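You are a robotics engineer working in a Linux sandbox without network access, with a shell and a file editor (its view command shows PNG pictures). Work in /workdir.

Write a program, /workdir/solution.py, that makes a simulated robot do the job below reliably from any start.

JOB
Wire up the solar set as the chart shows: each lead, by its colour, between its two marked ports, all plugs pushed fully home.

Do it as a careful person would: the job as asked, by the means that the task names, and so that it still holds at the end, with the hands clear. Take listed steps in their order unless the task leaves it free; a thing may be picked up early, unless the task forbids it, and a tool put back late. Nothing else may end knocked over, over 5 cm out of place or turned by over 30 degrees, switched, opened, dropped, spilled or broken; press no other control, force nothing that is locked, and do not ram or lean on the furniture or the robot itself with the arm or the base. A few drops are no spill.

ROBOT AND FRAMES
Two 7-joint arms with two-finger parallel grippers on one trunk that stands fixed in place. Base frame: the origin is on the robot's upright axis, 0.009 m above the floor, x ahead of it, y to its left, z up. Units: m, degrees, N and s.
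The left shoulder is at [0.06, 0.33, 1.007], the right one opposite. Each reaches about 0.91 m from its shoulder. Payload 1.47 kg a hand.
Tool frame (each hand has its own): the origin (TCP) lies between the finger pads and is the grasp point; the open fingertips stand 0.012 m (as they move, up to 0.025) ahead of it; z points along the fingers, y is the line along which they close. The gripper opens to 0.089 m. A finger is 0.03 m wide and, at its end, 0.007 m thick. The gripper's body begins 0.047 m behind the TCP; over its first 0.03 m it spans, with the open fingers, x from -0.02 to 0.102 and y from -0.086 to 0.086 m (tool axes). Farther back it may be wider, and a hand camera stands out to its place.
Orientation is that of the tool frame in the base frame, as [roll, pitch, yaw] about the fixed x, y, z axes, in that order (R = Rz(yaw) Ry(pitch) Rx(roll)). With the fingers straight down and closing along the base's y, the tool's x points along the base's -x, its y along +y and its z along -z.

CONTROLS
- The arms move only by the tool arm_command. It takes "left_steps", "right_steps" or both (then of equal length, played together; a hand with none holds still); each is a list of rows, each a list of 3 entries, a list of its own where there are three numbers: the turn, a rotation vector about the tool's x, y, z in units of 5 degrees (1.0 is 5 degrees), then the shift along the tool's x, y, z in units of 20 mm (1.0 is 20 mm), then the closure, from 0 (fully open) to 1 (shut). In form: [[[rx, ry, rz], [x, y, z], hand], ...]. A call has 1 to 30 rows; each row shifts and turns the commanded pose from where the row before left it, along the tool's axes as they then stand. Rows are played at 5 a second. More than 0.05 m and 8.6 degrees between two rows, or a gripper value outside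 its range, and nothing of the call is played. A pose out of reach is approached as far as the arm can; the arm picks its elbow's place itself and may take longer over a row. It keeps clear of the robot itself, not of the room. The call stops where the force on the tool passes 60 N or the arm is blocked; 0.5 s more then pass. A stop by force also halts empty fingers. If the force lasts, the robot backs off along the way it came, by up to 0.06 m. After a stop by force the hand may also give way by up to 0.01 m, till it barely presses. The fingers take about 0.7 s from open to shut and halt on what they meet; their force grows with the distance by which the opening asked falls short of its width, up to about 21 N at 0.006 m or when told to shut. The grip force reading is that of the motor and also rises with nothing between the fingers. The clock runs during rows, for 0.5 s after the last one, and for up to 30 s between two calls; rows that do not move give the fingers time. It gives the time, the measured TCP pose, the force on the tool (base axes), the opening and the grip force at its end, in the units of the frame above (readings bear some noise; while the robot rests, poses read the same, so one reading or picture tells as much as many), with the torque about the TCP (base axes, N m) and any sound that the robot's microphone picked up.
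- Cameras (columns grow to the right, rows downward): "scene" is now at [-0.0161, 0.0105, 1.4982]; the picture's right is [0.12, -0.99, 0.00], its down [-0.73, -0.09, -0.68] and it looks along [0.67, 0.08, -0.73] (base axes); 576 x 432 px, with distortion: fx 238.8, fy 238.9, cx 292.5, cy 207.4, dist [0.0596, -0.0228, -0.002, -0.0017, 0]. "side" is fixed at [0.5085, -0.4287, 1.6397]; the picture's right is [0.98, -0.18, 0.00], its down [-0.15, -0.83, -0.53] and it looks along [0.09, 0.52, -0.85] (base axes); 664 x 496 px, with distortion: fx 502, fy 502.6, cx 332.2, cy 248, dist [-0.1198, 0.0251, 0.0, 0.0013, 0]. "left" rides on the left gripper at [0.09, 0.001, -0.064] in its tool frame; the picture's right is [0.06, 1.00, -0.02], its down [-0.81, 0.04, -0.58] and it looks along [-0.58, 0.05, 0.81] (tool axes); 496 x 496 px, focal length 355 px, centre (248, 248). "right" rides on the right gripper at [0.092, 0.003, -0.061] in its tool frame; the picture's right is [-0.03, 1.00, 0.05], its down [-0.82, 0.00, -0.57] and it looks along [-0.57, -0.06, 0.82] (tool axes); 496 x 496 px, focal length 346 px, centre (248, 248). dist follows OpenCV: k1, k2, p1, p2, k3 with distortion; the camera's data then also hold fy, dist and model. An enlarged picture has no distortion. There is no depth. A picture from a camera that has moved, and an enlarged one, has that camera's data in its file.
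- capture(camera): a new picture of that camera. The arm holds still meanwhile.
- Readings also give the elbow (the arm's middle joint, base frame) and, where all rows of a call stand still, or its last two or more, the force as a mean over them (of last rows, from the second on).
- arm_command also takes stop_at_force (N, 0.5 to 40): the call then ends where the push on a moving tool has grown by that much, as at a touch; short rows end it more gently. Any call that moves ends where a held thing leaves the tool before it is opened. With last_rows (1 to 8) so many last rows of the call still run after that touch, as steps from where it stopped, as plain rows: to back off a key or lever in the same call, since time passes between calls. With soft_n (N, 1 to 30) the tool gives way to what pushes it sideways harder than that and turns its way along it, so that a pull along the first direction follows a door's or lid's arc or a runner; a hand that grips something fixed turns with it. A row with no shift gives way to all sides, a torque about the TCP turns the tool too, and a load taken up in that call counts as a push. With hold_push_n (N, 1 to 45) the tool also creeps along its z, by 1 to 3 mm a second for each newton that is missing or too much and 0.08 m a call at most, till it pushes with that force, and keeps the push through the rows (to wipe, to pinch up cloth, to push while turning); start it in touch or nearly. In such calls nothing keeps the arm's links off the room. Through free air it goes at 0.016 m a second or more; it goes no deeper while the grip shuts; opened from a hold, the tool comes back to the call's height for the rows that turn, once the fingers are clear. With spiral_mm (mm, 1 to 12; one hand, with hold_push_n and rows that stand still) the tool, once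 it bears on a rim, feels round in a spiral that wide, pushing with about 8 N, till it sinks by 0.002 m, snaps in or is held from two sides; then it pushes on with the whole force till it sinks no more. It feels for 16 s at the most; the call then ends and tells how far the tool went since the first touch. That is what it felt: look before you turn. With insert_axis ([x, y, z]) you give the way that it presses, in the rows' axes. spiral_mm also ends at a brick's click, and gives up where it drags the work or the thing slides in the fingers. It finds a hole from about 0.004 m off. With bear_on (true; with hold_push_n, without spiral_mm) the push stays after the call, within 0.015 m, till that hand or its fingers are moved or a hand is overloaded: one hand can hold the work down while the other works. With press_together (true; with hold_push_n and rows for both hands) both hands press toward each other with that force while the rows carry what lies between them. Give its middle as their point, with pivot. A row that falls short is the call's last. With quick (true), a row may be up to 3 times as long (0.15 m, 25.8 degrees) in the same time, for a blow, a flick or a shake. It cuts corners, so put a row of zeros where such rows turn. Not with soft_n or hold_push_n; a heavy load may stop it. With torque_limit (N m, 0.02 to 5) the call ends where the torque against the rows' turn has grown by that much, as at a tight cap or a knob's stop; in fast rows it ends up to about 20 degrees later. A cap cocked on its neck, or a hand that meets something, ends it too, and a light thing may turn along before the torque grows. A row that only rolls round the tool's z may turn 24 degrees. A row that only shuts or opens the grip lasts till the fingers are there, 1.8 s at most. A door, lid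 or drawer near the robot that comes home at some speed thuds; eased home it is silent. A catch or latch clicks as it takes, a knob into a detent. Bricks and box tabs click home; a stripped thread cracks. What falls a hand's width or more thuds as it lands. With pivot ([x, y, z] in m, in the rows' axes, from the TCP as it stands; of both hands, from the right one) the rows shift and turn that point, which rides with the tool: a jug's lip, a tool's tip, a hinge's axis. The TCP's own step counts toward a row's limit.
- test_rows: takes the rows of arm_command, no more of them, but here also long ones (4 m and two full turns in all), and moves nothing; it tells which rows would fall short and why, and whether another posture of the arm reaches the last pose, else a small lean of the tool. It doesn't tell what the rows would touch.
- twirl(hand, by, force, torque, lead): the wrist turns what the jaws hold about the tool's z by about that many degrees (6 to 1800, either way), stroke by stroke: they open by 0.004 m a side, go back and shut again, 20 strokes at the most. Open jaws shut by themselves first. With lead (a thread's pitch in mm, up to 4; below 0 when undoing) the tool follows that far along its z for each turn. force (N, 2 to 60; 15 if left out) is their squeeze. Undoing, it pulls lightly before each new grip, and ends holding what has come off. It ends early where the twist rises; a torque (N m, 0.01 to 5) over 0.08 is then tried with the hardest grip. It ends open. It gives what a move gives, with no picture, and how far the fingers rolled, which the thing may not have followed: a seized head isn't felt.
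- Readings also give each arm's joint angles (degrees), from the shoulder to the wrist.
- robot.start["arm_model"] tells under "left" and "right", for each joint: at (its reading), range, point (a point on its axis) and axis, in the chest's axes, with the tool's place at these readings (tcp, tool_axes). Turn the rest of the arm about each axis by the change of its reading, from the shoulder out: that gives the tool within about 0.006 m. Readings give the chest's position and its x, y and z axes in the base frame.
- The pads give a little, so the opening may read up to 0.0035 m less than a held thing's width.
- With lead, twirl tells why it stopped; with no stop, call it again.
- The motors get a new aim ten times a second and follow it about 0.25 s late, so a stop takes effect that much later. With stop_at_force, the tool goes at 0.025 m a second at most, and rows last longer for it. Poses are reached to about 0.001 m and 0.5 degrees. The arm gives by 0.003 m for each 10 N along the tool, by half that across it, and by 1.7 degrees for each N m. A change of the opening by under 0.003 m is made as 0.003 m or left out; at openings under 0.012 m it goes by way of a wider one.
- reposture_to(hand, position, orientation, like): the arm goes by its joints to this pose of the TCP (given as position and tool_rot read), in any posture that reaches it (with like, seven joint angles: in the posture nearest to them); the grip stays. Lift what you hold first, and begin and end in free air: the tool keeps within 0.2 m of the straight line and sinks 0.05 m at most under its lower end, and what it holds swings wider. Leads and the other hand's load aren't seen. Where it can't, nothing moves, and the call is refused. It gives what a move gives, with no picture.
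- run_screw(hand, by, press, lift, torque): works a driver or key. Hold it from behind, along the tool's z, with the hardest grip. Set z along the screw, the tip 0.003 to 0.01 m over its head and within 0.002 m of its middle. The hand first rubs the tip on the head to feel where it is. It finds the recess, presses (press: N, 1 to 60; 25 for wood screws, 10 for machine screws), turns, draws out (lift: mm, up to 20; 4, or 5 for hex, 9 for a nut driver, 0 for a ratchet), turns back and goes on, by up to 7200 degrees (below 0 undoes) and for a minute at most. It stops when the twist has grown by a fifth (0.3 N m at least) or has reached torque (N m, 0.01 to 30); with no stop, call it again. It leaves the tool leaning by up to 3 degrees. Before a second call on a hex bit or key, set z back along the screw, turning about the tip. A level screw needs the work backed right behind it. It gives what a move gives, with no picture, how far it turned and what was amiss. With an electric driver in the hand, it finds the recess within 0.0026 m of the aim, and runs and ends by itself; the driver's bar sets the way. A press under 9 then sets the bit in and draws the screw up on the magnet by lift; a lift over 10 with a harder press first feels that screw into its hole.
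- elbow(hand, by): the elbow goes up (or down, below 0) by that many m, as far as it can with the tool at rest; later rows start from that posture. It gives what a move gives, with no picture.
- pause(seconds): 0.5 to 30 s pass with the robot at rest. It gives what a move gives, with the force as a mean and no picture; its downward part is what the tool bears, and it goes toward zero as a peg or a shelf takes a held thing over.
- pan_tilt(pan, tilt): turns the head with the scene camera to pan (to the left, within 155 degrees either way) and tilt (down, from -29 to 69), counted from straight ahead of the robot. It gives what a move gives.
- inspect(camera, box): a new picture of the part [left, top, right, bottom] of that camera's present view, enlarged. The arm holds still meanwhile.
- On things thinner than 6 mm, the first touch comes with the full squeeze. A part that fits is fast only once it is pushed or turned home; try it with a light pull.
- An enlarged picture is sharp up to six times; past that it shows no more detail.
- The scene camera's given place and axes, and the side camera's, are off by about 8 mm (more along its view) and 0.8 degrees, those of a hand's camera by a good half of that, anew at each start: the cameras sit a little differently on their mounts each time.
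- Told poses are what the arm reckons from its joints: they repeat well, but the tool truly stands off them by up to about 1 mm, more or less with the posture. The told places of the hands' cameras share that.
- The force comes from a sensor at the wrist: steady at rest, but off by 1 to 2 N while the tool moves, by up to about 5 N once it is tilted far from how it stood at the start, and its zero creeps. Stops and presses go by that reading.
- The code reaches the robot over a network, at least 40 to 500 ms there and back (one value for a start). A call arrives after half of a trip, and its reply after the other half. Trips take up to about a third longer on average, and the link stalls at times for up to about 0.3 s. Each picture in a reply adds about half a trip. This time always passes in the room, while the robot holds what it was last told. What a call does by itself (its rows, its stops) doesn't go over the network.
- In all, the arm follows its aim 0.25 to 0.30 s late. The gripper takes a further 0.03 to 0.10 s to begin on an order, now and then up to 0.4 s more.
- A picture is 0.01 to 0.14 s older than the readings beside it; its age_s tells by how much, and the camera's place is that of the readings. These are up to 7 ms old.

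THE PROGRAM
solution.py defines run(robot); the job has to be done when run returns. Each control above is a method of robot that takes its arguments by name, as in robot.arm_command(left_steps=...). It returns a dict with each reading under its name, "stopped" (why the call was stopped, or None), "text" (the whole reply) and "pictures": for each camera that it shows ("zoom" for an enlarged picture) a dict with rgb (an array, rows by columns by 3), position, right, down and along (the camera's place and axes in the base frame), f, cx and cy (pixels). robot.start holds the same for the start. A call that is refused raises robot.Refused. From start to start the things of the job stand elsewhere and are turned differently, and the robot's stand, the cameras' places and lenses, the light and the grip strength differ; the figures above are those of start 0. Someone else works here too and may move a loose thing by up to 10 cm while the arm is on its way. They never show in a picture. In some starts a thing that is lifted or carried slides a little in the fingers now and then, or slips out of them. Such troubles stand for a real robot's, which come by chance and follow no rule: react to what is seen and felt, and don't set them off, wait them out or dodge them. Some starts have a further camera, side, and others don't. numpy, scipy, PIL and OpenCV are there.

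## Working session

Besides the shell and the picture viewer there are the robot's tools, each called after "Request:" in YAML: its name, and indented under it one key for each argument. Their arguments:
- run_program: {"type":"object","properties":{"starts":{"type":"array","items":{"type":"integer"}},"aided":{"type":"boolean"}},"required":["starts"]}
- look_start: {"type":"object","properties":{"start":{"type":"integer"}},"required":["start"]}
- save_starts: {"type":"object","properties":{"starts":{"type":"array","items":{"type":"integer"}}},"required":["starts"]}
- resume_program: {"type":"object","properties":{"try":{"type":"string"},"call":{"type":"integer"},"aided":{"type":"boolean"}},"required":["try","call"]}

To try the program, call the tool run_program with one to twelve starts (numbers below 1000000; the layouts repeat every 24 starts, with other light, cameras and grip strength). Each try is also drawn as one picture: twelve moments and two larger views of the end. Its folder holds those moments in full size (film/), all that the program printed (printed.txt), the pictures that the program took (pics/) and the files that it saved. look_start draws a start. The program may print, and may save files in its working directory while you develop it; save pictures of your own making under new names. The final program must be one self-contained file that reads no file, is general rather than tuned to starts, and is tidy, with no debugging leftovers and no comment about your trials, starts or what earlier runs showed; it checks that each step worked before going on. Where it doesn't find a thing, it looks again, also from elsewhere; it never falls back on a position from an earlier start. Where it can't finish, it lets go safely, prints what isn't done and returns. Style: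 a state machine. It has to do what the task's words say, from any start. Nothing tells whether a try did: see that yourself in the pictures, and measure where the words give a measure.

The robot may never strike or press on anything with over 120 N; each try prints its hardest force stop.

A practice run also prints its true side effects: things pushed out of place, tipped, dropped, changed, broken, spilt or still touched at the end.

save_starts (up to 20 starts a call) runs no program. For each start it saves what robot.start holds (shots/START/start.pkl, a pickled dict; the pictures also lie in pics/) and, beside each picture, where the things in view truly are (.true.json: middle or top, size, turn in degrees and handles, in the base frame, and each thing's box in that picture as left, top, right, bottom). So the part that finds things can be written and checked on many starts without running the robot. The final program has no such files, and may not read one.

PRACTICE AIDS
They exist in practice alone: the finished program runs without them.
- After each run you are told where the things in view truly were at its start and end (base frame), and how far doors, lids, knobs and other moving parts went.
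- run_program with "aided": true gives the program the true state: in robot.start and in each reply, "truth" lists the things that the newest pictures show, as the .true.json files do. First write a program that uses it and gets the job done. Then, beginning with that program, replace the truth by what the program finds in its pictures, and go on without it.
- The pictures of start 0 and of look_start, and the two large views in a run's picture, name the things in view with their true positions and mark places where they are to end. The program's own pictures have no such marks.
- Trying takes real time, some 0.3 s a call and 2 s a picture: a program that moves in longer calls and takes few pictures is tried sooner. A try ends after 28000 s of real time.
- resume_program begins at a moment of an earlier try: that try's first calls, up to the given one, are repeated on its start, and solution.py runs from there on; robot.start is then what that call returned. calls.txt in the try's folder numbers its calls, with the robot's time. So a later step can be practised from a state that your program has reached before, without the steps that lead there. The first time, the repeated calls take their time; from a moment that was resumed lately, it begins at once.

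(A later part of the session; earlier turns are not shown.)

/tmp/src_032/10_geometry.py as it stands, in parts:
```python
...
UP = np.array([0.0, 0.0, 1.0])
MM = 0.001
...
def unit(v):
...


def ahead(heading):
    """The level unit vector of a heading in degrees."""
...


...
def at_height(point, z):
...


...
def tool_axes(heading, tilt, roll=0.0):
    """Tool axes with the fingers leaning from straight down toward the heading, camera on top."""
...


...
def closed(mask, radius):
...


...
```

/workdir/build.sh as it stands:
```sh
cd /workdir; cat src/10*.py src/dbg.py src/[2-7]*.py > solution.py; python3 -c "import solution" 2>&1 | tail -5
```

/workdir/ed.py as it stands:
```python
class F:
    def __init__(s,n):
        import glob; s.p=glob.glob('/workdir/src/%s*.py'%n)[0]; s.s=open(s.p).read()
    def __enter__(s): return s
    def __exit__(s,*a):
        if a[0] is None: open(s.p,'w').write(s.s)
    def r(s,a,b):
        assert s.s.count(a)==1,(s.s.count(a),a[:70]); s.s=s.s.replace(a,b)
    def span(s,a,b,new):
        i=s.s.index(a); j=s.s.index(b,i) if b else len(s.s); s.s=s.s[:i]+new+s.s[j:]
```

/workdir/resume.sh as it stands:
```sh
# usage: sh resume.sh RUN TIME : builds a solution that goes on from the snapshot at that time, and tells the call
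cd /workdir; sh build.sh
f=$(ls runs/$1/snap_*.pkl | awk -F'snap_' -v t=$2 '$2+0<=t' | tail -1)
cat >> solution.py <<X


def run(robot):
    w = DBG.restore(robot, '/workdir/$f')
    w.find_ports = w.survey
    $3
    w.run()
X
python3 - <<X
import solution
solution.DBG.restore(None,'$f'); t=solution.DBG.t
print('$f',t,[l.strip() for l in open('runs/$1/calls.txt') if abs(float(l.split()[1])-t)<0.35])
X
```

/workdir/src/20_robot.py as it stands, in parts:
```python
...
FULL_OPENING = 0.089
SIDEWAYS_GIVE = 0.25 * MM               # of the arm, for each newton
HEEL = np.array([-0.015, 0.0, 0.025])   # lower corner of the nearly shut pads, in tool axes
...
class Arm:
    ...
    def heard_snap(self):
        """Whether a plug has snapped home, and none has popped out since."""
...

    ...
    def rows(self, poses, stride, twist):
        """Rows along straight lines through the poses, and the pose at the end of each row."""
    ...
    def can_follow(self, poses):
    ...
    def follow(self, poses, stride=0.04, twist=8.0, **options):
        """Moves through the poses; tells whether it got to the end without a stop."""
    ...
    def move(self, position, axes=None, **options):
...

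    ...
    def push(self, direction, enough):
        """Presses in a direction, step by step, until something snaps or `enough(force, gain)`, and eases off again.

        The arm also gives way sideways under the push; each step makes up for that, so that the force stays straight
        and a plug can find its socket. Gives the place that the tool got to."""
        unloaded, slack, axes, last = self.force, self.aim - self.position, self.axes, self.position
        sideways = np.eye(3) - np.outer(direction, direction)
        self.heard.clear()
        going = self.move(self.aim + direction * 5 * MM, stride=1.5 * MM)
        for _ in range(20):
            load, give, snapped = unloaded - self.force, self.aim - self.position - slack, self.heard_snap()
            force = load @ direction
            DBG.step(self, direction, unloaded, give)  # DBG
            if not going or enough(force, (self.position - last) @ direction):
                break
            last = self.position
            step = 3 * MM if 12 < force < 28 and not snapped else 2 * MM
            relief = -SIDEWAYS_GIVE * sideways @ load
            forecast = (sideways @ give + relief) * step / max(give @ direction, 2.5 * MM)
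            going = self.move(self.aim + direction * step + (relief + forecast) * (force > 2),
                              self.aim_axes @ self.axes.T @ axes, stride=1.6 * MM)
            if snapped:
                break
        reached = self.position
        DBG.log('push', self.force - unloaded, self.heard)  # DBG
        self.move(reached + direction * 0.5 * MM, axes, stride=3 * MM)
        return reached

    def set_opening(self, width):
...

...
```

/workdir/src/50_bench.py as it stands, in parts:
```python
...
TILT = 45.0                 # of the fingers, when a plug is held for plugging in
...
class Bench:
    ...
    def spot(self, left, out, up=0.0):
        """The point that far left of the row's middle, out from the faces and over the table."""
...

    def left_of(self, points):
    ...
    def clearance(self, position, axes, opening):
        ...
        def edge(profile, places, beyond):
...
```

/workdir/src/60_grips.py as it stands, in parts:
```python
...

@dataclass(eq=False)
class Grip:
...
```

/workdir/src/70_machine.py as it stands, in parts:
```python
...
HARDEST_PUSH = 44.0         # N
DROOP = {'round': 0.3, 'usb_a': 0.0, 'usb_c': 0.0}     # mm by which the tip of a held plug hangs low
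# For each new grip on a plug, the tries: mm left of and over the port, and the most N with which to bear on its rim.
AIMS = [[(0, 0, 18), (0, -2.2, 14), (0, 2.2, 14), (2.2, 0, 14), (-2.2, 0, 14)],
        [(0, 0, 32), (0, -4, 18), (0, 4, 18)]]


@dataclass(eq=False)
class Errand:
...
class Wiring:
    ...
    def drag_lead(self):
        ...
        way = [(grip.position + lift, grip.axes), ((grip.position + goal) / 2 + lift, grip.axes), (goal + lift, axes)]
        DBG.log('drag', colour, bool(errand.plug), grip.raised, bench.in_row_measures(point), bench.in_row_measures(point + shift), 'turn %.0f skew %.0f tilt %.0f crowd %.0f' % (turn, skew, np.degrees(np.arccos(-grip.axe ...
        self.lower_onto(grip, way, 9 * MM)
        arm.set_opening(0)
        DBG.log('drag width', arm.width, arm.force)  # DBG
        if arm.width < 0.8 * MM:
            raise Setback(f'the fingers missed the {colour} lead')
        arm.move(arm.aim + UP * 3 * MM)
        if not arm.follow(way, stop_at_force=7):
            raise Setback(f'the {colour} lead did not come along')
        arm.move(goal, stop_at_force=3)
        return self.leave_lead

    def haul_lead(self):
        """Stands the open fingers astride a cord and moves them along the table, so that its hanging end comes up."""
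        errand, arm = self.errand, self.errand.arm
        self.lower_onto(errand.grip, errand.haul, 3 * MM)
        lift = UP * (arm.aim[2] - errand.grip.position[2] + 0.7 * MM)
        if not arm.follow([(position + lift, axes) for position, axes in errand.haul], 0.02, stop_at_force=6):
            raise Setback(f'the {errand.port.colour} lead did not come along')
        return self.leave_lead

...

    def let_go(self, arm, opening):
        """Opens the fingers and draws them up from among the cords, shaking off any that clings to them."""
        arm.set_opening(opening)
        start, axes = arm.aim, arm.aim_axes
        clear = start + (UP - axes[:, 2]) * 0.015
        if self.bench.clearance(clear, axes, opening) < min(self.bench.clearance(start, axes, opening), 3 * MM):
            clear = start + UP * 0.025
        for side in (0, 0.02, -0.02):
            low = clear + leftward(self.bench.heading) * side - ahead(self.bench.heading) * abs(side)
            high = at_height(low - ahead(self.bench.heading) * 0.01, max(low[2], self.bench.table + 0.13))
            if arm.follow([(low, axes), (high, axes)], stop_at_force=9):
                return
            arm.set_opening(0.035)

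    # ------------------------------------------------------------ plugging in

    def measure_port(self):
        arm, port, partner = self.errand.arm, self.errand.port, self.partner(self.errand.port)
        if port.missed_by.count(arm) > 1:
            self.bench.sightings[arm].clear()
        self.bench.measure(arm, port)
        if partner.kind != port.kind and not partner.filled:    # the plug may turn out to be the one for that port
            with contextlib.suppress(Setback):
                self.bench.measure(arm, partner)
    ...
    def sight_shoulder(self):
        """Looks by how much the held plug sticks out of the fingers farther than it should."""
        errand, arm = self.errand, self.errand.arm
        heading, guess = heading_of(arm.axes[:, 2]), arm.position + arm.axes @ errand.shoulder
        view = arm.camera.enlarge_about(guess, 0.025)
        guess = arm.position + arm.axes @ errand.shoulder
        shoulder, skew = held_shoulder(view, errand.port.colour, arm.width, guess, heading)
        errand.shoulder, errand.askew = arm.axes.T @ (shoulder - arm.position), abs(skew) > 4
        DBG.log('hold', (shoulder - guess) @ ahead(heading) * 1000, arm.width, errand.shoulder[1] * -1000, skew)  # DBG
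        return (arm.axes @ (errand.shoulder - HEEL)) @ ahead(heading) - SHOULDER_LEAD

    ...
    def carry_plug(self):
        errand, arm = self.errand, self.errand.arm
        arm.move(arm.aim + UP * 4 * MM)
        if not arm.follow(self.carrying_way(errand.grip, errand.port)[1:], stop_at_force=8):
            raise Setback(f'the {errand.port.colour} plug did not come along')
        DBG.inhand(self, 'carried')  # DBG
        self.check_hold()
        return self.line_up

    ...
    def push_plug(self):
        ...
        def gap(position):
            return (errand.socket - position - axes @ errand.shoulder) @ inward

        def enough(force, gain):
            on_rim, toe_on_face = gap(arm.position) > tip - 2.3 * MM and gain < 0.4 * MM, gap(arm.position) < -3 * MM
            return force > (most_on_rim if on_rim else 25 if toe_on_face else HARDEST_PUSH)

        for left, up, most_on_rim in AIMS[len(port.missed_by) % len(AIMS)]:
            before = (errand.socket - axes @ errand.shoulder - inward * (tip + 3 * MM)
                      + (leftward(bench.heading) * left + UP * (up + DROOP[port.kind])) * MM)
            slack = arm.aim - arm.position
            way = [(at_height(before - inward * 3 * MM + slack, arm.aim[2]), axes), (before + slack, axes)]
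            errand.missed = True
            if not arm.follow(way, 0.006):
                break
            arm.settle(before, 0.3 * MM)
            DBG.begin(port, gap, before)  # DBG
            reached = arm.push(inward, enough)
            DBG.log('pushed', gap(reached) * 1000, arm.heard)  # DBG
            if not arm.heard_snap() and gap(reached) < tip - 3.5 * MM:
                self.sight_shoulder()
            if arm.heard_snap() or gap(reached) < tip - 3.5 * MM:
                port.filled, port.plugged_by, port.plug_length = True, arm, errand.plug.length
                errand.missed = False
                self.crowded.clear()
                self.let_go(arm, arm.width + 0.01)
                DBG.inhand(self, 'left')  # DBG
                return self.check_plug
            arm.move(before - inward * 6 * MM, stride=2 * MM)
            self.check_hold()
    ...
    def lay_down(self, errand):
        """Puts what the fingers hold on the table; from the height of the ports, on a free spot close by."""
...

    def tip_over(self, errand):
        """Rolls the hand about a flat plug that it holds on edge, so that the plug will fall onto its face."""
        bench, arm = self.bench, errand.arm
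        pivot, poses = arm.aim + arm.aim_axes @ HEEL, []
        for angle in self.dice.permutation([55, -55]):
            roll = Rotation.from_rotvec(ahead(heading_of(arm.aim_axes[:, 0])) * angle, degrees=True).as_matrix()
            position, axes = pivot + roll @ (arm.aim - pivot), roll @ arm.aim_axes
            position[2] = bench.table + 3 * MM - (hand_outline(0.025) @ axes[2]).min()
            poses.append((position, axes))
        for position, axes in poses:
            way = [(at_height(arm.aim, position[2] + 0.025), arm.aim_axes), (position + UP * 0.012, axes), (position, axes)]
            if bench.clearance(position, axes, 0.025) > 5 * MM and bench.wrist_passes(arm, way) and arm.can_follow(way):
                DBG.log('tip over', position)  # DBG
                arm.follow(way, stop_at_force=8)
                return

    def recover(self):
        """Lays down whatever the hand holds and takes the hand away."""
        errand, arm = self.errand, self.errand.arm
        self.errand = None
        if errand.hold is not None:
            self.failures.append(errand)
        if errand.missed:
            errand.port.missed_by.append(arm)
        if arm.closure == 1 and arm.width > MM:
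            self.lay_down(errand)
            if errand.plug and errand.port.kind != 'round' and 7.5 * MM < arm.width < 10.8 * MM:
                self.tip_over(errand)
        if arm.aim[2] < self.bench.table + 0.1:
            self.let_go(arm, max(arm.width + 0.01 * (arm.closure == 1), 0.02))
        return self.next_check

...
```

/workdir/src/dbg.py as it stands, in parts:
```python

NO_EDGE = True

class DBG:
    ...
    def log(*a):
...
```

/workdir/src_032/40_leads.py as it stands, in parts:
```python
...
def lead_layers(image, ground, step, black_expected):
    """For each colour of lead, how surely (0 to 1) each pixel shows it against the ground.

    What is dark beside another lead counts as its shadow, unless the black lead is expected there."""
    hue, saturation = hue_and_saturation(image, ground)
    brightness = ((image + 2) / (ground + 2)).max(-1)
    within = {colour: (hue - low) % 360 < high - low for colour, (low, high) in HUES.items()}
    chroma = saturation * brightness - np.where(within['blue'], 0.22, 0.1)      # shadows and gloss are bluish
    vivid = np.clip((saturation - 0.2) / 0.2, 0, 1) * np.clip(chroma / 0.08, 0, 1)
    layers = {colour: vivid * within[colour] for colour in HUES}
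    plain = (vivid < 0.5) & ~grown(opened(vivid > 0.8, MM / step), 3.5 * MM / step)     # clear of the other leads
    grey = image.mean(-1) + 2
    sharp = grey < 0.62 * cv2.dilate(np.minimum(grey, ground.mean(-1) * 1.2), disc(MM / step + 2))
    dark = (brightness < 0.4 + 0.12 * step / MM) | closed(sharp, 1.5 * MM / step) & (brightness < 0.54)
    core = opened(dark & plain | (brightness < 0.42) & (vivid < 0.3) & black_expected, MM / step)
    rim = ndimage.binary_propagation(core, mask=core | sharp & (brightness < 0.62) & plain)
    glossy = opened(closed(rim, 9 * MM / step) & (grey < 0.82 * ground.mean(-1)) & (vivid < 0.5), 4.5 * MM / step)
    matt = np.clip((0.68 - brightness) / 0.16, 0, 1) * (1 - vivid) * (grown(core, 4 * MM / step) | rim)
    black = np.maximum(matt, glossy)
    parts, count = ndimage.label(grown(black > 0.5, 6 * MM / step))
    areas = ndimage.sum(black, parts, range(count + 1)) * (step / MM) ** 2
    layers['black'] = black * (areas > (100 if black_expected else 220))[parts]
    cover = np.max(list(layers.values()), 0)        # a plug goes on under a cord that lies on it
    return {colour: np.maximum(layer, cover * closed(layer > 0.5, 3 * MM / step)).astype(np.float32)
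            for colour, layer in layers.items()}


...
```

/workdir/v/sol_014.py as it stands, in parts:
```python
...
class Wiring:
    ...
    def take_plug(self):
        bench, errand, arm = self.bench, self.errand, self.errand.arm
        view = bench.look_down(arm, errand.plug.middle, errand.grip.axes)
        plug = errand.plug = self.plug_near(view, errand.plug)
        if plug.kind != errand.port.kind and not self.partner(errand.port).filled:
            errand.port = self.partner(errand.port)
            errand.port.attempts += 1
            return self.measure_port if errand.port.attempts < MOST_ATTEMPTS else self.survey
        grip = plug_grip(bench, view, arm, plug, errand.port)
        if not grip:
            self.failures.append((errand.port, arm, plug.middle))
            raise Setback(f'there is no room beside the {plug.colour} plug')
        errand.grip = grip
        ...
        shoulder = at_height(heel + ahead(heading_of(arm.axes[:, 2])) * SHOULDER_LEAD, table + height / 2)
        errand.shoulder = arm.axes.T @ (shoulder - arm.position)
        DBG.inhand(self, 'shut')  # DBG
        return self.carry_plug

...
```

```bash
cd /workdir && python3 - <<'E'
from ed import F
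with F('20') as f:
    f.r("SIDEWAYS_GIVE = 0.25 * MM ","SIDEWAYS_GIVE = 0.3 * MM  ")
    f.r("unloaded, slack, axes, last = self.force, self.aim - self.position, self.axes, self.position\n","unloaded, slack, axes = self.force, self.aim - self.position, self.axes\n        start = last = self.position\n")
    f.r("self.aim + direction * 5 * MM, stride=1.5 * MM)","self.aim + direction * 4.5 * MM, stride=1.5 * MM)")
    f.r("3 * MM if 12 < force < 28 and","3 * MM if 18 < force < 30 and")
    f.r('''            going = self.move(self.aim + direction * step + (relief + forecast) * (force > 2),
''','''            drift = sideways @ (self.position - start)
            going = self.move(self.aim + direction * step + (relief + 0.8 * forecast) * (force > 2) - 0.4 * drift,
''')
with F('40') as f:
    f.r("    black = np.maximum(matt, glossy)\n","    black = np.maximum(matt, glossy | ndimage.binary_fill_holes(matt > 0.5) & closed(matt > 0.5, 3 * MM / step) & (matt < 0.5))\n")
with F('70') as f:
    f.span("DROOP = ","@dataclass",'''# For each new grip on a plug, the tries: mm left of and over the port, and the most N with which to bear on its rim.
AIMS = [[(0, 0, 15), (0, -2, 13), (0, 2, 13), (2, 0, 13), (-2, 0, 13)],
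        [(0, 0, 30), (0, -3.5, 15), (0, 3.5, 15)]]


''')
    f.r("UP * (up + DROOP[port.kind])","UP * up")
    f.r('''            on_rim, toe_on_face = gap(arm.position) > tip - 2.3 * MM and gain < 0.4 * MM, gap(arm.position) < -3 * MM
            return force > (most_on_rim if on_rim else 25 if toe_on_face else HARDEST_PUSH)
''','''            depth = tip - gap(arm.position)
            if depth < 2.3 * MM and gain < 0.4 * MM:
                return force > most_on_rim * (0.6 if depth < 0.2 * MM else 1)
            return force > (25 if depth > tip + 3 * MM else HARDEST_PUSH)       # that deep, the toes meet the face
''')
    f.r('''            if not arm.heard_snap() and gap(reached) < tip - 3.5 * MM:
                self.sight_shoulder()
''','''            if not arm.heard_snap() and gap(reached) < tip - 3.5 * MM and self.sight_shoulder() < -tip:
                break       # the plug has given way in the fingers
''')
    f.r("errand.shoulder, errand.askew = arm.axes.T @ (shoulder - arm.position), abs(skew) > 4\n","errand.shoulder = arm.axes.T @ (shoulder - arm.position)\n        errand.askew = abs(skew) > 4 or abs(errand.shoulder[1]) > 4 * MM\n")
    f.span("    def let_go(self","    # ------------------------------------------------------------ plugging in",'''    def let_go(self, arm, opening):
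        """Opens the fingers and draws them up from among the cords, yielding to any that clings to them."""
        bench = self.bench
        arm.set_opening(opening)
        start, axes = arm.aim, arm.aim_axes
        for attempt in range(8):
            low = start + (UP - axes[:, 2] * (3 if attempt else 1)) * 0.015
            if bench.clearance(low, axes, opening) < min(bench.clearance(start, axes, opening), 3 * MM):
                low = start + UP * 0.025
            high = at_height(low - ahead(bench.heading) * 0.01 * (not attempt), max(low[2], bench.table + 0.14))
            if arm.follow([(low, axes), (high, axes)], stop_at_force=8 + 2 * attempt):
                return
            self.slacken(arm)
            arm.set_opening((0.012, 0.035)[attempt % 2])
            start = at_height(arm.aim, start[2])

    def slacken(self, arm):
        """Goes a little way with the pull of a taut cord, or else toward the devices, where the cords are fast."""
        goal = arm.aim + unit(at_height(arm.force, 0) + 2 * ahead(self.bench.heading)) * 0.025
        if self.bench.clearance(goal, arm.aim_axes, 0.035) > 5 * MM:
            arm.move(goal, stop_at_force=15)

''')
    f.r('''        if not arm.follow(way, stop_at_force=7):
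            raise''','''        if not arm.follow(way, stop_at_force=7):
            self.slacken(arm)
            raise''')
    f.r('''[1:], stop_at_force=8):
            raise''','''[1:], stop_at_force=8):
            self.slacken(arm)
            raise''')
    f.r('''0.02, stop_at_force=6):
            raise''','''0.02, stop_at_force=6):
            self.slacken(arm)
            raise''')
    f.r('''    def tip_over(self, errand):''','''    def spread_lead(self, errand):
        """Carries a plug away from its lead's fast end, since it is a tight loop that twists a plug onto its edge."""
        bench, arm, partner = self.bench, errand.arm, self.partner(errand.port)
        side = np.sign(bench.left_of(errand.port.point) - bench.left_of(partner.point))
        heel = bench.spot(bench.left_of(errand.port.point) + side * self.dice.uniform(0.05, 0.09), 0.125, 0.02)
        axes = tool_axes(bench.heading + side * self.dice.uniform(70, 110), TILT)
        way = [(arm.aim + UP * 0.02, arm.aim_axes), (heel - axes @ HEEL, axes)]
        if partner.filled and min(bench.clearance(*pose, 0.025) for pose in arm.rows(way, 0.02, 10)[1]) > 0:
            DBG.log('spread')  # DBG
            if arm.can_follow(way) and not arm.follow(way, stop_at_force=5):
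                self.slacken(arm)
            self.lay_down(errand)

    def tip_over(self, errand):''')
    f.r('''                self.tip_over(errand)''','''                self.spread_lead(errand)
                self.tip_over(errand)''')
with F('dbg') as f: f.r('NO_EDGE = True','NO_EDGE = False')
E
sh resume.sh 035_start76 469
```

```text
runs/035_start76/snap_0463.pkl 463.3 ['395 463.3 s pause', '396 463.4 s inspect']
```

```bash
cd /workdir && ls && wc -l src/* solution.py && cat build.sh resume.sh && sed -n 388,400p runs/035_start76/calls.txt | cut -c1-200
```

```text
build.sh
dev.py
ed.py
exp
forces.sh
mont.py
pics
pics.py
rep.sh
resume.sh
runs
seg.sh
shots
solution.py
src
src_032
start0
story.py
tale.py
v
zooms.py
   209 src/10_geometry.py
   292 src/20_robot.py
    40 src/30_row.py
   260 src/32_ports.py
   228 src/40_leads.py
   357 src/50_bench.py
   226 src/60_grips.py
   728 src/70_machine.py
   118 src/dbg.py
  2465 solution.py
  4923 total
cd /workdir; cat src/10*.py src/dbg.py src/[2-7]*.py > solution.py; python3 -c "import solution" 2>&1 | tail -5
# usage: sh resume.sh RUN TIME : builds a solution that goes on from the snapshot at that time, and tells the call
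cd /workdir; sh build.sh
f=$(ls runs/$1/snap_*.pkl | awk -F'snap_' -v t=$2 '$2+0<=t' | tail -1)
cat >> solution.py <<X


def run(robot):
    w = DBG.restore(robot, '/workdir/$f')
    w.find_ports = w.survey
    $3
    w.run()
X
python3 - <<X
import solution
solution.DBG.restore(None,'$f'); t=solution.DBG.t
print('$f',t,[l.strip() for l in open('runs/$1/calls.txt') if abs(float(l.split()[1])-t)<0.35])
X
388 454.2 s arm_command
389 455.6 s arm_command
390 456.6 s arm_command
391 460.0 s arm_command
392 461.4 s arm_command
393 461.4 s test_rows
394 462.2 s arm_command
395 463.3 s pause
396 463.4 s inspect
397 466.1 s arm_command
398 468.6 s reposture_to
399 468.6 s capture
400 468.8 s inspect
```

Request:
resume_program:
  try: "035_start76"
  call: 394

```text
start 76: the program ran to its end; ended at 1311 s after 708 calls; force stops 0; side effects: none; picture: runs/036_start76/film.png
truly, at the start (base frame, m): yellow lead middle [0.641, 0.202, 0.743]; yellow plug middle [0.678, 0.337, 0.746], turned 6.0 degrees; yellow plug middle [0.63, 0.061, 0.746], turned -165.0 degrees; red lead middle [0.684, 0.038, 0.743]; red plug middle [0.674, 0.18, 0.746], turned 15.0 degrees; red plug middle [0.653, -0.095, 0.746], turned 140.0 degrees; blue lead middle [0.525, 0.01, 0.742]; blue plug middle [0.589, 0.254, 0.746], turned -75.0 degrees; blue plug middle [0.525, -0.252, 0.746], turned -131.0 degrees; green lead middle [0.567, -0.223, 0.743]; green plug middle [0.566, -0.035, 0.746], turned 13.0 degrees; green plug middle [0.536, -0.407, 0.746], turned -155.0 degrees; black lead middle [0.622, -0.331, 0.743]; black plug middle [0.67, -0.2, 0.745], turned 0.0 degrees; black plug middle [0.586, -0.454, 0.745], turned -159.0 degrees
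truly, at the end (base frame, m): yellow lead middle [0.657, 0.212, 0.768]; yellow plug middle [0.738, 0.277, 0.78], turned -98.0 degrees; yellow plug middle [0.718, 0.138, 0.78], turned -98.0 degrees; red lead middle [0.626, 0.04, 0.767]; red plug middle [0.709, 0.08, 0.78], turned -98.0 degrees; red plug middle [0.696, -0.013, 0.78], turned -98.0 degrees; blue lead middle [0.556, -0.25, 0.756]; blue plug middle [0.689, -0.063, 0.78], turned -98.0 degrees; blue plug middle [0.631, -0.47, 0.78], turned -98.0 degrees; green lead middle [0.581, -0.225, 0.76]; green plug middle [0.682, -0.114, 0.78], turned -98.0 degrees; green plug middle [0.646, -0.361, 0.78], turned -98.0 degrees; black lead middle [0.586, -0.204, 0.771]; black plug middle [0.674, -0.165, 0.78], turned -98.0 degrees; black plug middle [0.657, -0.262, 0.78], turned -96.0 degrees
```

```bash
cd /workdir && sh build.sh && python3 tale.py 036 2>&1 | tail -60; cat runs/036_start76/printed.txt | tail
```

```text
76: 0Tusb!width 1Tusb!width 2Tusb!width 3Tusb!width 4Tusb!width 5Tbat!room 6dusb.bla!missed 7dusb.P 8Tusb rim 9Tlan 10Tlam 11dfan2.P 12Tfan2 13Tfan 14Tbat!room 15dbat.red 16Tbat
```

View /workdir/runs/036_start76/film.png

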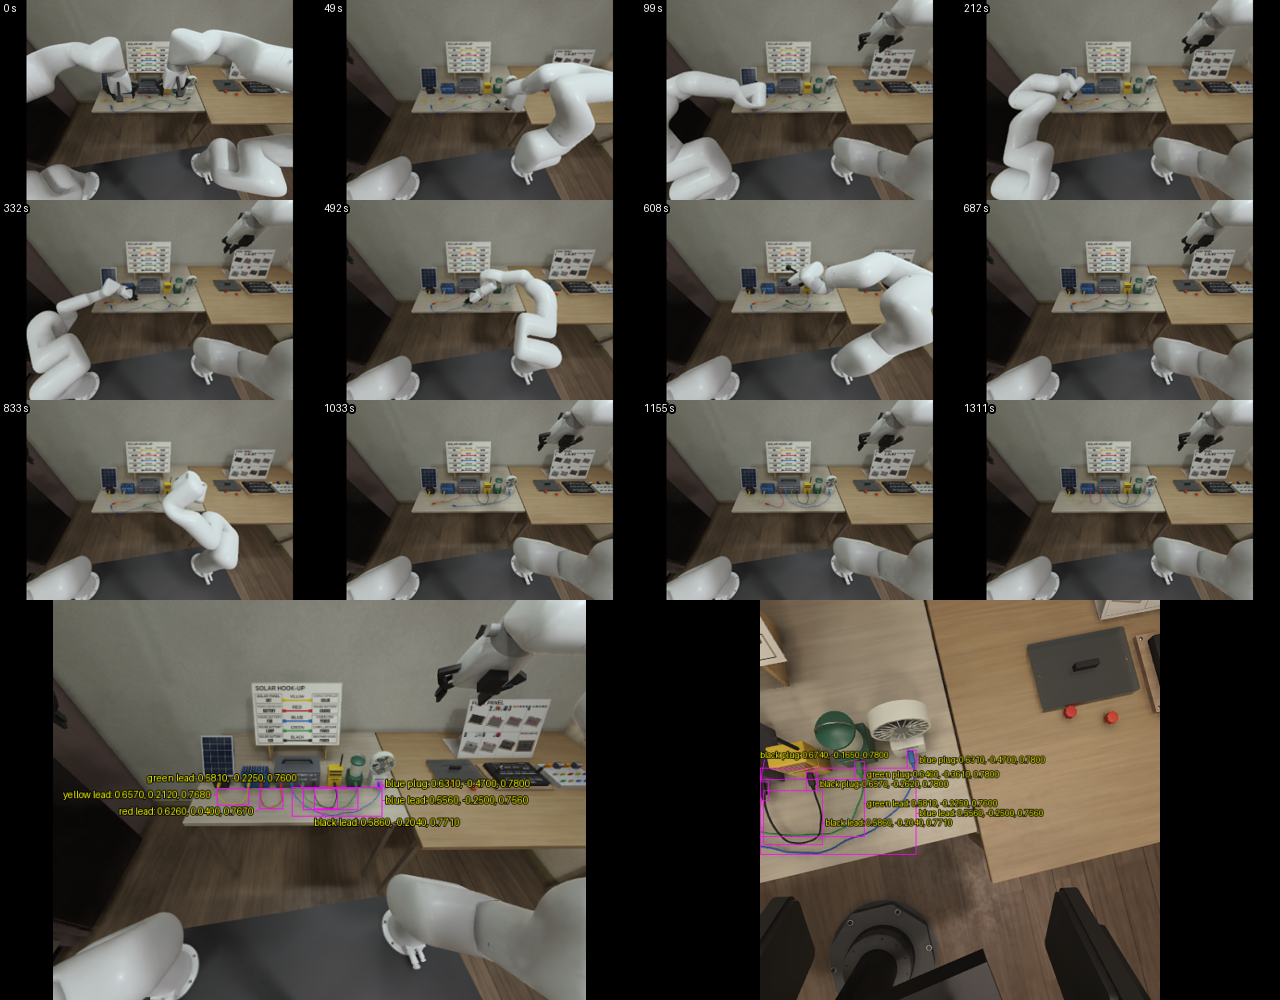

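```bash
cd /workdir && cat src/10_geometry.py src/20_robot.py
```

```text
"""Wires up the solar set: reads the chart, finds the ports, then plugs in each lead."""
import contextlib
import functools
import itertools
import re
from dataclasses import dataclass, field

import cv2
import numpy as np
from PIL import Image, ImageDraw, ImageFont
from scipy import ndimage
from scipy.optimize import least_squares, linear_sum_assignment, minimize
from scipy.signal import fftconvolve
from scipy.sparse import csgraph
from scipy.spatial.transform import Rotation

UP = np.array([0.0, 0.0, 1.0])
MM = 0.001


class Setback(Exception):
    """A step did not work; the state machine recovers and tries another way."""


# ---------------------------------------------------------------- geometry

def unit(v):
    return np.asarray(v, float) / np.linalg.norm(v)


def ahead(heading):
    """The level unit vector of a heading in degrees."""
    a = np.radians(heading)
    return np.array([np.cos(a), np.sin(a), 0.0])


def leftward(heading):
    return ahead(heading + 90)


def heading_of(v):
    return float(np.degrees(np.arctan2(v[1], v[0])))


def wrap(angle):
    return (angle + 180) % 360 - 180


def at_height(point, z):
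    return np.array([point[0], point[1], z])


def level_distance(a, b):
    return float(np.hypot(a[0] - b[0], a[1] - b[1]))


def tool_axes(heading, tilt, roll=0.0):
    """Tool axes with the fingers leaning from straight down toward the heading, camera on top."""
    lean = Rotation.from_euler('ZXY', [heading, roll, -tilt], degrees=True).as_matrix()
    return lean @ np.diag([1.0, -1.0, -1.0])


def turn_between(a, b):
    """The rotation vector in degrees, in the axes a, that turns the axes a into the axes b."""
    return Rotation.from_matrix(a.T @ b).as_rotvec(degrees=True)


def floats(values):
    return [float(v) for v in values]


def meeting_point(rays):
    """The point nearest to all rays, each given as (origin, unit direction)."""
    across = [np.eye(3) - np.outer(d, d) for _, d in rays]
    return np.linalg.solve(sum(across), sum(m @ o for m, (o, _) in zip(across, rays)))


class View:
    """A picture with its camera. `fix` is a shift and turn of the camera in its own axes."""

    def __init__(self, picture, fix=None):
        self.rgb = np.asarray(picture['rgb'])
        self.told_origin = np.asarray(picture['position'], float)
        told = np.array([picture['right'], picture['down'], picture['along']], float).T
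        self.told_axes = Rotation.from_matrix(told).as_matrix()
        self.focal = np.array([picture['f'], picture.get('fy', picture['f'])], float)
        self.centre = np.array([picture['cx'], picture['cy']], float) - 0.5
        self.dist = np.asarray(picture['dist'], float) if picture.get('dist') is not None else None
        self.size = np.array(self.rgb.shape[1::-1])
        self.correct(np.zeros(6) if fix is None else fix)

    def correct(self, fix):
        self.origin = self.told_origin + self.told_axes @ fix[:3]
        self.axes = self.told_axes @ Rotation.from_rotvec(fix[3:]).as_matrix()
        return self

    def project(self, points):
        c = (np.asarray(points, float) - self.origin) @ self.axes
        depth = np.maximum(c[..., 2], 1e-4)
        x, y = c[..., 0] / depth, c[..., 1] / depth
        if self.dist is not None:
            k1, k2, p1, p2, k3 = self.dist
            r = np.minimum(x * x + y * y, 3.0)
            gain = 1 + k1 * r + k2 * r ** 2 + k3 * r ** 3
            x, y = (x * gain + 2 * p1 * x * y + p2 * (r + 2 * x * x),
                    y * gain + 2 * p2 * x * y + p1 * (r + 2 * y * y))
        return np.stack([x, y], -1) * self.focal + self.centre

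    def ray(self, pixel):
        xy = (np.asarray(pixel, float) - self.centre) / self.focal
        if self.dist is not None:
            xy = cv2.undistortPoints(xy.reshape(1, 1, 2), np.eye(3), self.dist).ravel()
        return self.origin, unit(self.axes @ np.append(xy, 1.0))

    def on_plane(self, pixel, point, normal=UP):
        origin, direction = self.ray(pixel)
        return origin + direction * ((point - origin) @ normal) / (direction @ normal)

    def shows(self, points, margin=0):
        pixels = self.project(points)
        return bool(np.all(pixels >= margin) and np.all(pixels <= self.size - 1 - margin))

    def sample(self, points):
        """The colours at a grid of points, and which of them lie inside the picture."""
        pixels = self.project(points).astype(np.float32)
        row, col = pixels.shape[0] // 2, pixels.shape[1] // 2
        stride = min(np.linalg.norm(pixels[row, col] - pixels[row, col - 1]),
                     np.linalg.norm(pixels[row, col] - pixels[row - 1, col]))
        source = self.rgb.astype(np.float32)
        if 1.3 < stride < 20:
            source = cv2.GaussianBlur(source, (0, 0), 0.4 * float(stride))
        colours = cv2.remap(source, pixels, None, cv2.INTER_LINEAR, borderMode=cv2.BORDER_REPLICATE)
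        return colours, np.all((pixels >= 0) & (pixels <= self.size - 1), -1)


class Sheet:
    """A flat grid of points in the room, onto which pictures are redrawn true to scale."""

    def __init__(self, middle, right, down, width, height, step):
        self.right, self.down, self.step = right, down, step
        self.shape = (int(height / step) | 1, int(width / step) | 1)
        self.corner = middle - (right * (self.shape[1] // 2) + down * (self.shape[0] // 2)) * step
        rows, cols = np.indices(self.shape)
        self.points = self.point(cols[..., None], rows[..., None])

    def point(self, col, row):
        return self.corner + (self.right * col + self.down * row) * self.step

    def cell(self, points):
        """Column and row of points."""
        offset = (np.asarray(points) - self.corner) / self.step
        return np.stack([offset @ self.right, offset @ self.down], -1)

    def read(self, layer, points, outside=0.0):
        """The values of a layer drawn on this sheet at some points."""
        cells = self.cell(np.atleast_2d(points))
        return ndimage.map_coordinates(layer, [cells[..., 1], cells[..., 0]], np.float32,
                                       order=1, cval=outside)

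    def stroke(self, points, width):
        """A layer with a line of that width through the points."""
        return cv2.polylines(np.zeros(self.shape, np.float32), [np.int32(np.round(self.cell(points)))], False, 1.0,
                             int(round(width / self.step)))

    def draw(self, views):
        """A mosaic of the views, and where any of them shows the sheet."""
        total = np.zeros(self.shape + (3,), np.float32)
        weights = np.zeros(self.shape, np.float32)
        for view in views:
            colours, inside = view.sample(self.points)
            pixels = view.project(self.points)
            border = np.minimum(pixels, view.size - 1 - pixels).min(-1)
            weight = (inside * (np.clip(border, 0, 30) + 0.1)).astype(np.float32)
            total += colours * weight[..., None]
            weights += weight
        seen = weights > 0
        image = total / np.maximum(weights, 1e-6)[..., None]
        if seen.any():
            image[~seen] = np.median(image[seen], 0)
        return image, seen


def disc(radius):
    size = 2 * int(round(radius)) + 1
    return cv2.getStructuringElement(cv2.MORPH_ELLIPSE, (size, size))


def opened(mask, radius):
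    return cv2.morphologyEx(mask.astype(np.uint8), cv2.MORPH_OPEN, disc(radius)) > 0


def closed(mask, radius):
    return cv2.morphologyEx(mask.astype(np.uint8), cv2.MORPH_CLOSE, disc(radius)) > 0


def grown(mask, radius):
    return cv2.dilate(mask.astype(np.uint8), disc(radius)) > 0


def peaks(score, spacing, floor, count):
    """The highest local maxima of a score map as (value, column, row)."""
    rows, cols = np.nonzero((score == ndimage.maximum_filter(score, spacing)) & (score > floor))
    return sorted(zip(score[rows, cols], cols, rows), reverse=True)[:count]


def hue_and_saturation(rgb, white):
    hsv = cv2.cvtColor(((rgb + 2.0) / (white + 2.0)).astype(np.float32), cv2.COLOR_RGB2HSV)
    return hsv[..., 0], hsv[..., 1]


# ---------------------------------------------------------------- the robot

FULL_OPENING = 0.089
SIDEWAYS_GIVE = 0.3 * MM                # of the arm, for each newton
HEEL = np.array([-0.015, 0.0, 0.025])   # lower corner of the nearly shut pads, in tool axes
TOE = np.array([0.015, 0.0, 0.025])     # their corner on the camera's side


@functools.lru_cache(64)
def hand_outline(opening):
    """Points on the outside of the fingers, gripper, camera and wrist, in tool axes."""
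    pad, knuckle = opening / 2, 0.054 + 0.36 * opening
    fingers = [(-0.015, 0.015, pad + 0.007, 0.025), (-0.015, 0.015, pad + 0.015, 0.014),
               (-0.015, 0.015, pad + 0.017, -0.01), (-0.016, 0.016, pad + 0.034, -0.036),
               (-0.02, 0.02, knuckle, -0.047), (-0.02, 0.02, knuckle, -0.065), (-0.03, 0.03, 0.054, -0.085)]
    sections = fingers + [np.mean(pair, 0) for pair in zip(fingers, fingers[1:])]
    sections += [(0.07, 0.102, 0.025, -0.065), (-0.055, 0.115, 0.028, -0.085), (-0.06, 0.09, 0.028, -0.12)]
    sections += [(-0.04, 0.04, 0.045, z) for z in (-0.12, -0.16, -0.2, -0.25, -0.3)]
    return np.array([(x, y, z) for low, high, half, z in sections
                     for x in np.linspace(low, high, 4 if z > -0.06 else 2)
                     for y in np.linspace(-half, half, 7 if z > -0.06 else 3)])


class Camera:
    def __init__(self, robot, name):
        self.robot, self.name = robot, name
        self.fix = np.zeros(6)
        self.whole = View(robot.start['pictures'][name])

    def capture(self):
        self.whole = View(self.robot.capture(camera=self.name)['pictures'][self.name], self.fix)
        return self.whole

    def present(self):
        """The camera as it stands now, for aiming."""
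        return self.whole.correct(self.fix)

    def enlarge(self, points):
        """An enlarged view that holds the given points as far as the camera sees them."""
        whole = self.present()
        pixels = np.clip(whole.project(points), 0, whole.size)
        share = np.clip(np.max(np.ptp(pixels, axis=0) / whole.size), 1 / 6, 0.98)
        span = np.ceil(whole.size * share)
        corner = np.clip(np.round((pixels.min(0) + pixels.max(0) - span) / 2), 0, whole.size - span)
        reply = self.robot.inspect(camera=self.name, box=[int(v) for v in (*corner, *(corner + span))])
        return View(reply['pictures']['zoom'], self.fix)

    def enlarge_about(self, point, radius):
        right = self.present().axes[:, 0] * radius
        return self.enlarge([point - right, point + right])


class HandCamera(Camera):
    def __init__(self, robot, arm):
        super().__init__(robot, arm.name)
        self.arm = arm
        self.mount_origin = arm.axes.T @ (self.whole.told_origin - arm.position)
        self.mount_axes = arm.axes.T @ self.whole.told_axes

    def present(self):
        self.whole.told_origin = self.arm.position + self.arm.axes @ self.mount_origin
        self.whole.told_axes = self.arm.axes @ self.mount_axes
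        return self.whole.correct(self.fix)

    def enlarge(self, points):
        if not self.arm.steady:
            self.arm.rest()
        return super().enlarge(points)

    def stand_for(self, point, axes, distance, right=0.0, down=0.0):
        """The TCP's place from which the point shows that many degrees right of and below the middle."""
        sight = unit([np.tan(np.radians(right)), np.tan(np.radians(down)), 1.0])
        return point - axes @ (self.mount_origin + self.mount_axes @ sight * distance)


class Kinematics:
    def __init__(self, start, name):
        model = start['arm_model'][name]
        chest, chest_axes = np.array(start['chest position']), np.array(start['chest axes'])
        self.readings = np.radians(model['at'])
        self.low, self.high = np.radians(model['range']).T
        self.points = np.array(model['point']) @ chest_axes + chest
        self.hinges = np.array([unit(axis) for axis in np.array(model['axis']) @ chest_axes])
        self.crosses = [np.cross(np.eye(3), hinge) for hinge in self.hinges]
        self.tcp = np.array(model['tcp']) @ chest_axes + chest
        self.axes = chest_axes.T @ np.array(model['tool_axes']).T
        self.shoulder = self.points[0]
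        elbow, wrist = self.points[3], self.points[5]
        self.length = np.linalg.norm(elbow - self.shoulder) + np.linalg.norm(wrist - elbow)
        to_wrist = self.axes.T @ (wrist - self.tcp)
        self.hand_length, self.wrist_offset = -to_wrist[2], np.hypot(*to_wrist[:2])

    def forward(self, angles):
        """TCP, tool axes, and each joint's point and axis, for angles in radians."""
        turn, shift, points, hinges = np.eye(3), np.zeros(3), [], []
        for point, hinge, cross, angle in zip(self.points, self.hinges, self.crosses, angles - self.readings):
            points.append(turn @ point + shift)
            hinges.append(turn @ hinge)
            step = np.eye(3) + np.sin(angle) * cross + (1 - np.cos(angle)) * cross @ cross
            shift = shift + turn @ (point - step @ point)
            turn = turn @ step
        return turn @ self.tcp + shift, turn @ self.axes, np.array(points), np.array(hinges)

    def elbow_up_angles(self, position, axes):
        """Joint angles in degrees that reach a pose with the elbow up, or None."""
        swing = np.radians(heading_of(position - axes[:, 2] * self.hand_length - self.shoulder))
        angles = np.array([swing * np.sign(self.hinges[0][2]), 0.0, 0.0, 1.7, 0.0, 1.0, 0.0])
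        for _ in range(80):
            tcp, tool, points, hinges = self.forward(angles)
            error = np.append(position - tcp, 0.3 * Rotation.from_matrix(axes @ tool.T).as_rotvec())
            if np.linalg.norm(error) < 5e-4:
                return np.degrees(angles)
            jacobian = np.vstack([np.cross(hinges, tcp - points).T, 0.3 * hinges.T])
            step = jacobian.T @ np.linalg.solve(jacobian @ jacobian.T + 1e-4 * np.eye(6), error)
            angles = np.clip(angles + step * min(1, 0.3 / np.abs(step).max()), self.low + 0.05, self.high - 0.05)
        return None

    def spare_reach(self, position, axes):
        """How much farther the arm could stretch at this pose; below zero it is out of reach."""
        to_wrist = position - axes[:, 2] * self.hand_length - self.shoulder
        along = to_wrist @ axes[:, 2]
        across = np.sqrt(max(to_wrist @ to_wrist - along ** 2, 0.0))
        return self.length - np.hypot(along, across - self.wrist_offset)

    def comfort(self, position, axes):
        """How far a pose is from being out of reach or too close to the robot; below zero it won't do."""
        wrist = position - axes[:, 2] * self.hand_length
        return min(self.spare_reach(position, axes), np.linalg.norm(wrist - self.shoulder) - 0.17,
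                   level_distance(wrist, self.shoulder) - 0.15, level_distance(wrist, np.zeros(3)) - 0.24)


class Arm:
    """One arm: keeps the commanded pose and turns wanted poses into rows."""

    def __init__(self, robot, name):
        self.robot, self.name = robot, name
        self.side = 1 if name == 'left' else -1
        self.kinematics = Kinematics(robot.start, name)
        self.heard = []
        self.heard_pop = False      # whether a plug has ever come out of its port while this arm moved
        self.take(robot.start)
        self.aim, self.aim_axes = self.position, self.axes
        self.closure = float(np.clip(1 - self.width / FULL_OPENING, 0, 1))
        self.camera = HandCamera(robot, self)
        self.parked = False

    def take(self, reply):
        self.position = np.array(reply[self.name + '_position'], float)
        self.axes = Rotation.from_euler('xyz', reply[self.name + '_tool_rot'], degrees=True).as_matrix()
        self.force = np.array(reply[self.name + '_force'], float)
        self.width = reply[self.name + '_width']
        self.angles = np.radians(reply[self.name + '_joint angles'])
        self.stopped = reply.get('stopped') or ('the arm leant' if 'leant on' in reply['text'] else None)
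        self.fell_short = 'out of reach' in reply['text']
        self.steady = False
        self.heard += [line for line in reply['text'].splitlines() if line.startswith('heard')]
        self.heard_pop |= 'pop' in ' '.join(self.heard)
        DBG.reply(self, reply)  # DBG

    def heard_snap(self):
        """Whether a plug has snapped home, and none has popped out since."""
        sounds = re.findall('snap|click|pop', ' '.join(self.heard))
        return bool(sounds) and sounds[-1] != 'pop'

    def wrist_at(self, position, axes):
        """About where the wrist's joint comes to be at a pose, if the arm keeps its posture."""
        joints = self.kinematics.forward(self.angles)[2]
        aside = np.cross(self.axes[:, 2], np.cross(joints[5] - joints[6], self.axes[:, 2]))
        aside = unit(np.cross(axes[:, 2], np.cross(aside, axes[:, 2])))
        return position - axes[:, 2] * self.kinematics.hand_length + aside * self.kinematics.wrist_offset

    def rows(self, poses, stride, twist):
        """Rows along straight lines through the poses, and the pose at the end of each row."""
        rows, ends = [], []
        position, axes = self.aim, self.aim_axes
        for goal, goal_axes in poses:
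            turn = turn_between(axes, goal_axes)
            count = int(np.ceil(max(np.linalg.norm(goal - position) / stride, np.linalg.norm(turn) / twist, 0.1)))
            shift = (goal - position) / count
            for _ in range(count):
                rows.append([floats(turn / count / 5), floats(axes.T @ shift / 0.02), self.closure])
                position = position + shift
                axes = axes @ Rotation.from_rotvec(turn / count, degrees=True).as_matrix()
                ends.append((position, axes))
        return rows, ends

    def can_follow(self, poses):
        rows = next(rows for scale in itertools.count(1)
                    for rows in self.rows(poses, 0.04 * scale, 8 * scale)[:1] if len(rows) <= 30)
        try:
            reply = self.robot.test_rows(**{self.name + '_steps': rows})
        except self.robot.Refused:
            return False
        if 'fall short' in reply['text']: DBG.log('test_rows', reply['text'])  # DBG
        return 'fall short' not in reply['text']

    def follow(self, poses, stride=0.04, twist=8.0, **options):
        """Moves through the poses; tells whether it got to the end without a stop."""
        self.parked = False
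        rows, ends = self.rows(poses, stride, twist)
        for first in range(0, len(rows), 30):
            way = [(self.aim, self.aim_axes)] + ends[first:first + 30]
            self.take(self.robot.arm_command(**{self.name + '_steps': rows[first:first + 30]}, **options))
            if self.stopped and (options.get('stop_at_force', 99) > 3.5 or 'limit' in self.stopped): DBG.log('STOP', options, self.position, self.force, self.stopped[:70])  # DBG
            if 'the measured one' in (self.stopped or '') or (
                    self.fell_short and np.linalg.norm(way[-1][0] - self.position) > 3 * MM):
                self.aim, self.aim_axes = self.position, self.axes
                return False
            if self.stopped:
                self.aim, self.aim_axes = self.nearest_on(way)
                return False
            self.aim, self.aim_axes = way[-1]
        return True

    def nearest_on(self, way):
        """Where a stop has left the commanded pose: on the way, as far along as the tool got."""
        best = (4 * MM, self.position, self.axes)
        for (start, start_axes), (end, end_axes) in zip(way, way[1:]):
            turn = turn_between(start_axes, end_axes)
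            line = np.append(end - start, turn * MM)
            here = np.append(self.position - start, turn_between(start_axes, self.axes) * MM)
            share = np.clip(here @ line / max(line @ line, 1e-12), 0, 1)
            miss = np.linalg.norm(here - share * line)
            if miss < best[0]:
                best = (miss, start + share * (end - start),
                        start_axes @ Rotation.from_rotvec(turn * share, degrees=True).as_matrix())
        return best[1:]

    def move(self, position, axes=None, **options):
        return self.follow([(position, self.aim_axes if axes is None else axes)], **options)

    def settle(self, position, tolerance=0.4 * MM):
        """Trims away what the last move has left between the tool and a position close by."""
        for _ in range(3):
            error = position - self.position
            if not tolerance < np.linalg.norm(error) < 0.01:
                break
            self.move(self.aim + error)

    def push(self, direction, enough):
        """Presses in a direction, step by step, until something snaps or `enough(force, gain)`, and eases off again.

        The arm also gives way sideways under the push; each step makes up for that, so that the force stays straight
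        and a plug can find its socket. Gives the place that the tool got to."""
        unloaded, slack, axes = self.force, self.aim - self.position, self.axes
        start = last = self.position
        sideways = np.eye(3) - np.outer(direction, direction)
        self.heard.clear()
        going = self.move(self.aim + direction * 4.5 * MM, stride=1.5 * MM)
        for _ in range(20):
            load, give, snapped = unloaded - self.force, self.aim - self.position - slack, self.heard_snap()
            force = load @ direction
            DBG.step(self, direction, unloaded, give)  # DBG
            if not going or enough(force, (self.position - last) @ direction):
                break
            last = self.position
            step = 3 * MM if 18 < force < 30 and not snapped else 2 * MM
            relief = -SIDEWAYS_GIVE * sideways @ load
            forecast = (sideways @ give + relief) * step / max(give @ direction, 2.5 * MM)
            drift = sideways @ (self.position - start)
            going = self.move(self.aim + direction * step + (relief + 0.8 * forecast) * (force > 2) - 0.4 * drift,
                              self.aim_axes @ self.axes.T @ axes, stride=1.6 * MM)
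            if snapped:
                break
        reached = self.position
        DBG.log('push', self.force - unloaded, self.heard)  # DBG
        self.move(reached + direction * 0.5 * MM, axes, stride=3 * MM)
        return reached

    def set_opening(self, width):
        self.closure = float(np.clip(1 - width / FULL_OPENING, 0, 1))
        self.move(self.aim)

    def rest(self):
        self.take(self.robot.pause(seconds=0.5))
        self.steady = True

    def reposture(self, position, axes):
        angles = self.kinematics.elbow_up_angles(position, axes)
        if angles is None:
            return False
        try:
            self.take(self.robot.reposture_to(
                hand=self.name, position=floats(position), like=floats(angles),
                orientation=floats(Rotation.from_matrix(axes).as_euler('xyz', degrees=True))))
        except self.robot.Refused:
            return False
        self.parked = False
        self.aim, self.aim_axes = (self.position, self.axes) if self.stopped else (position, axes)
        return not self.stopped
```

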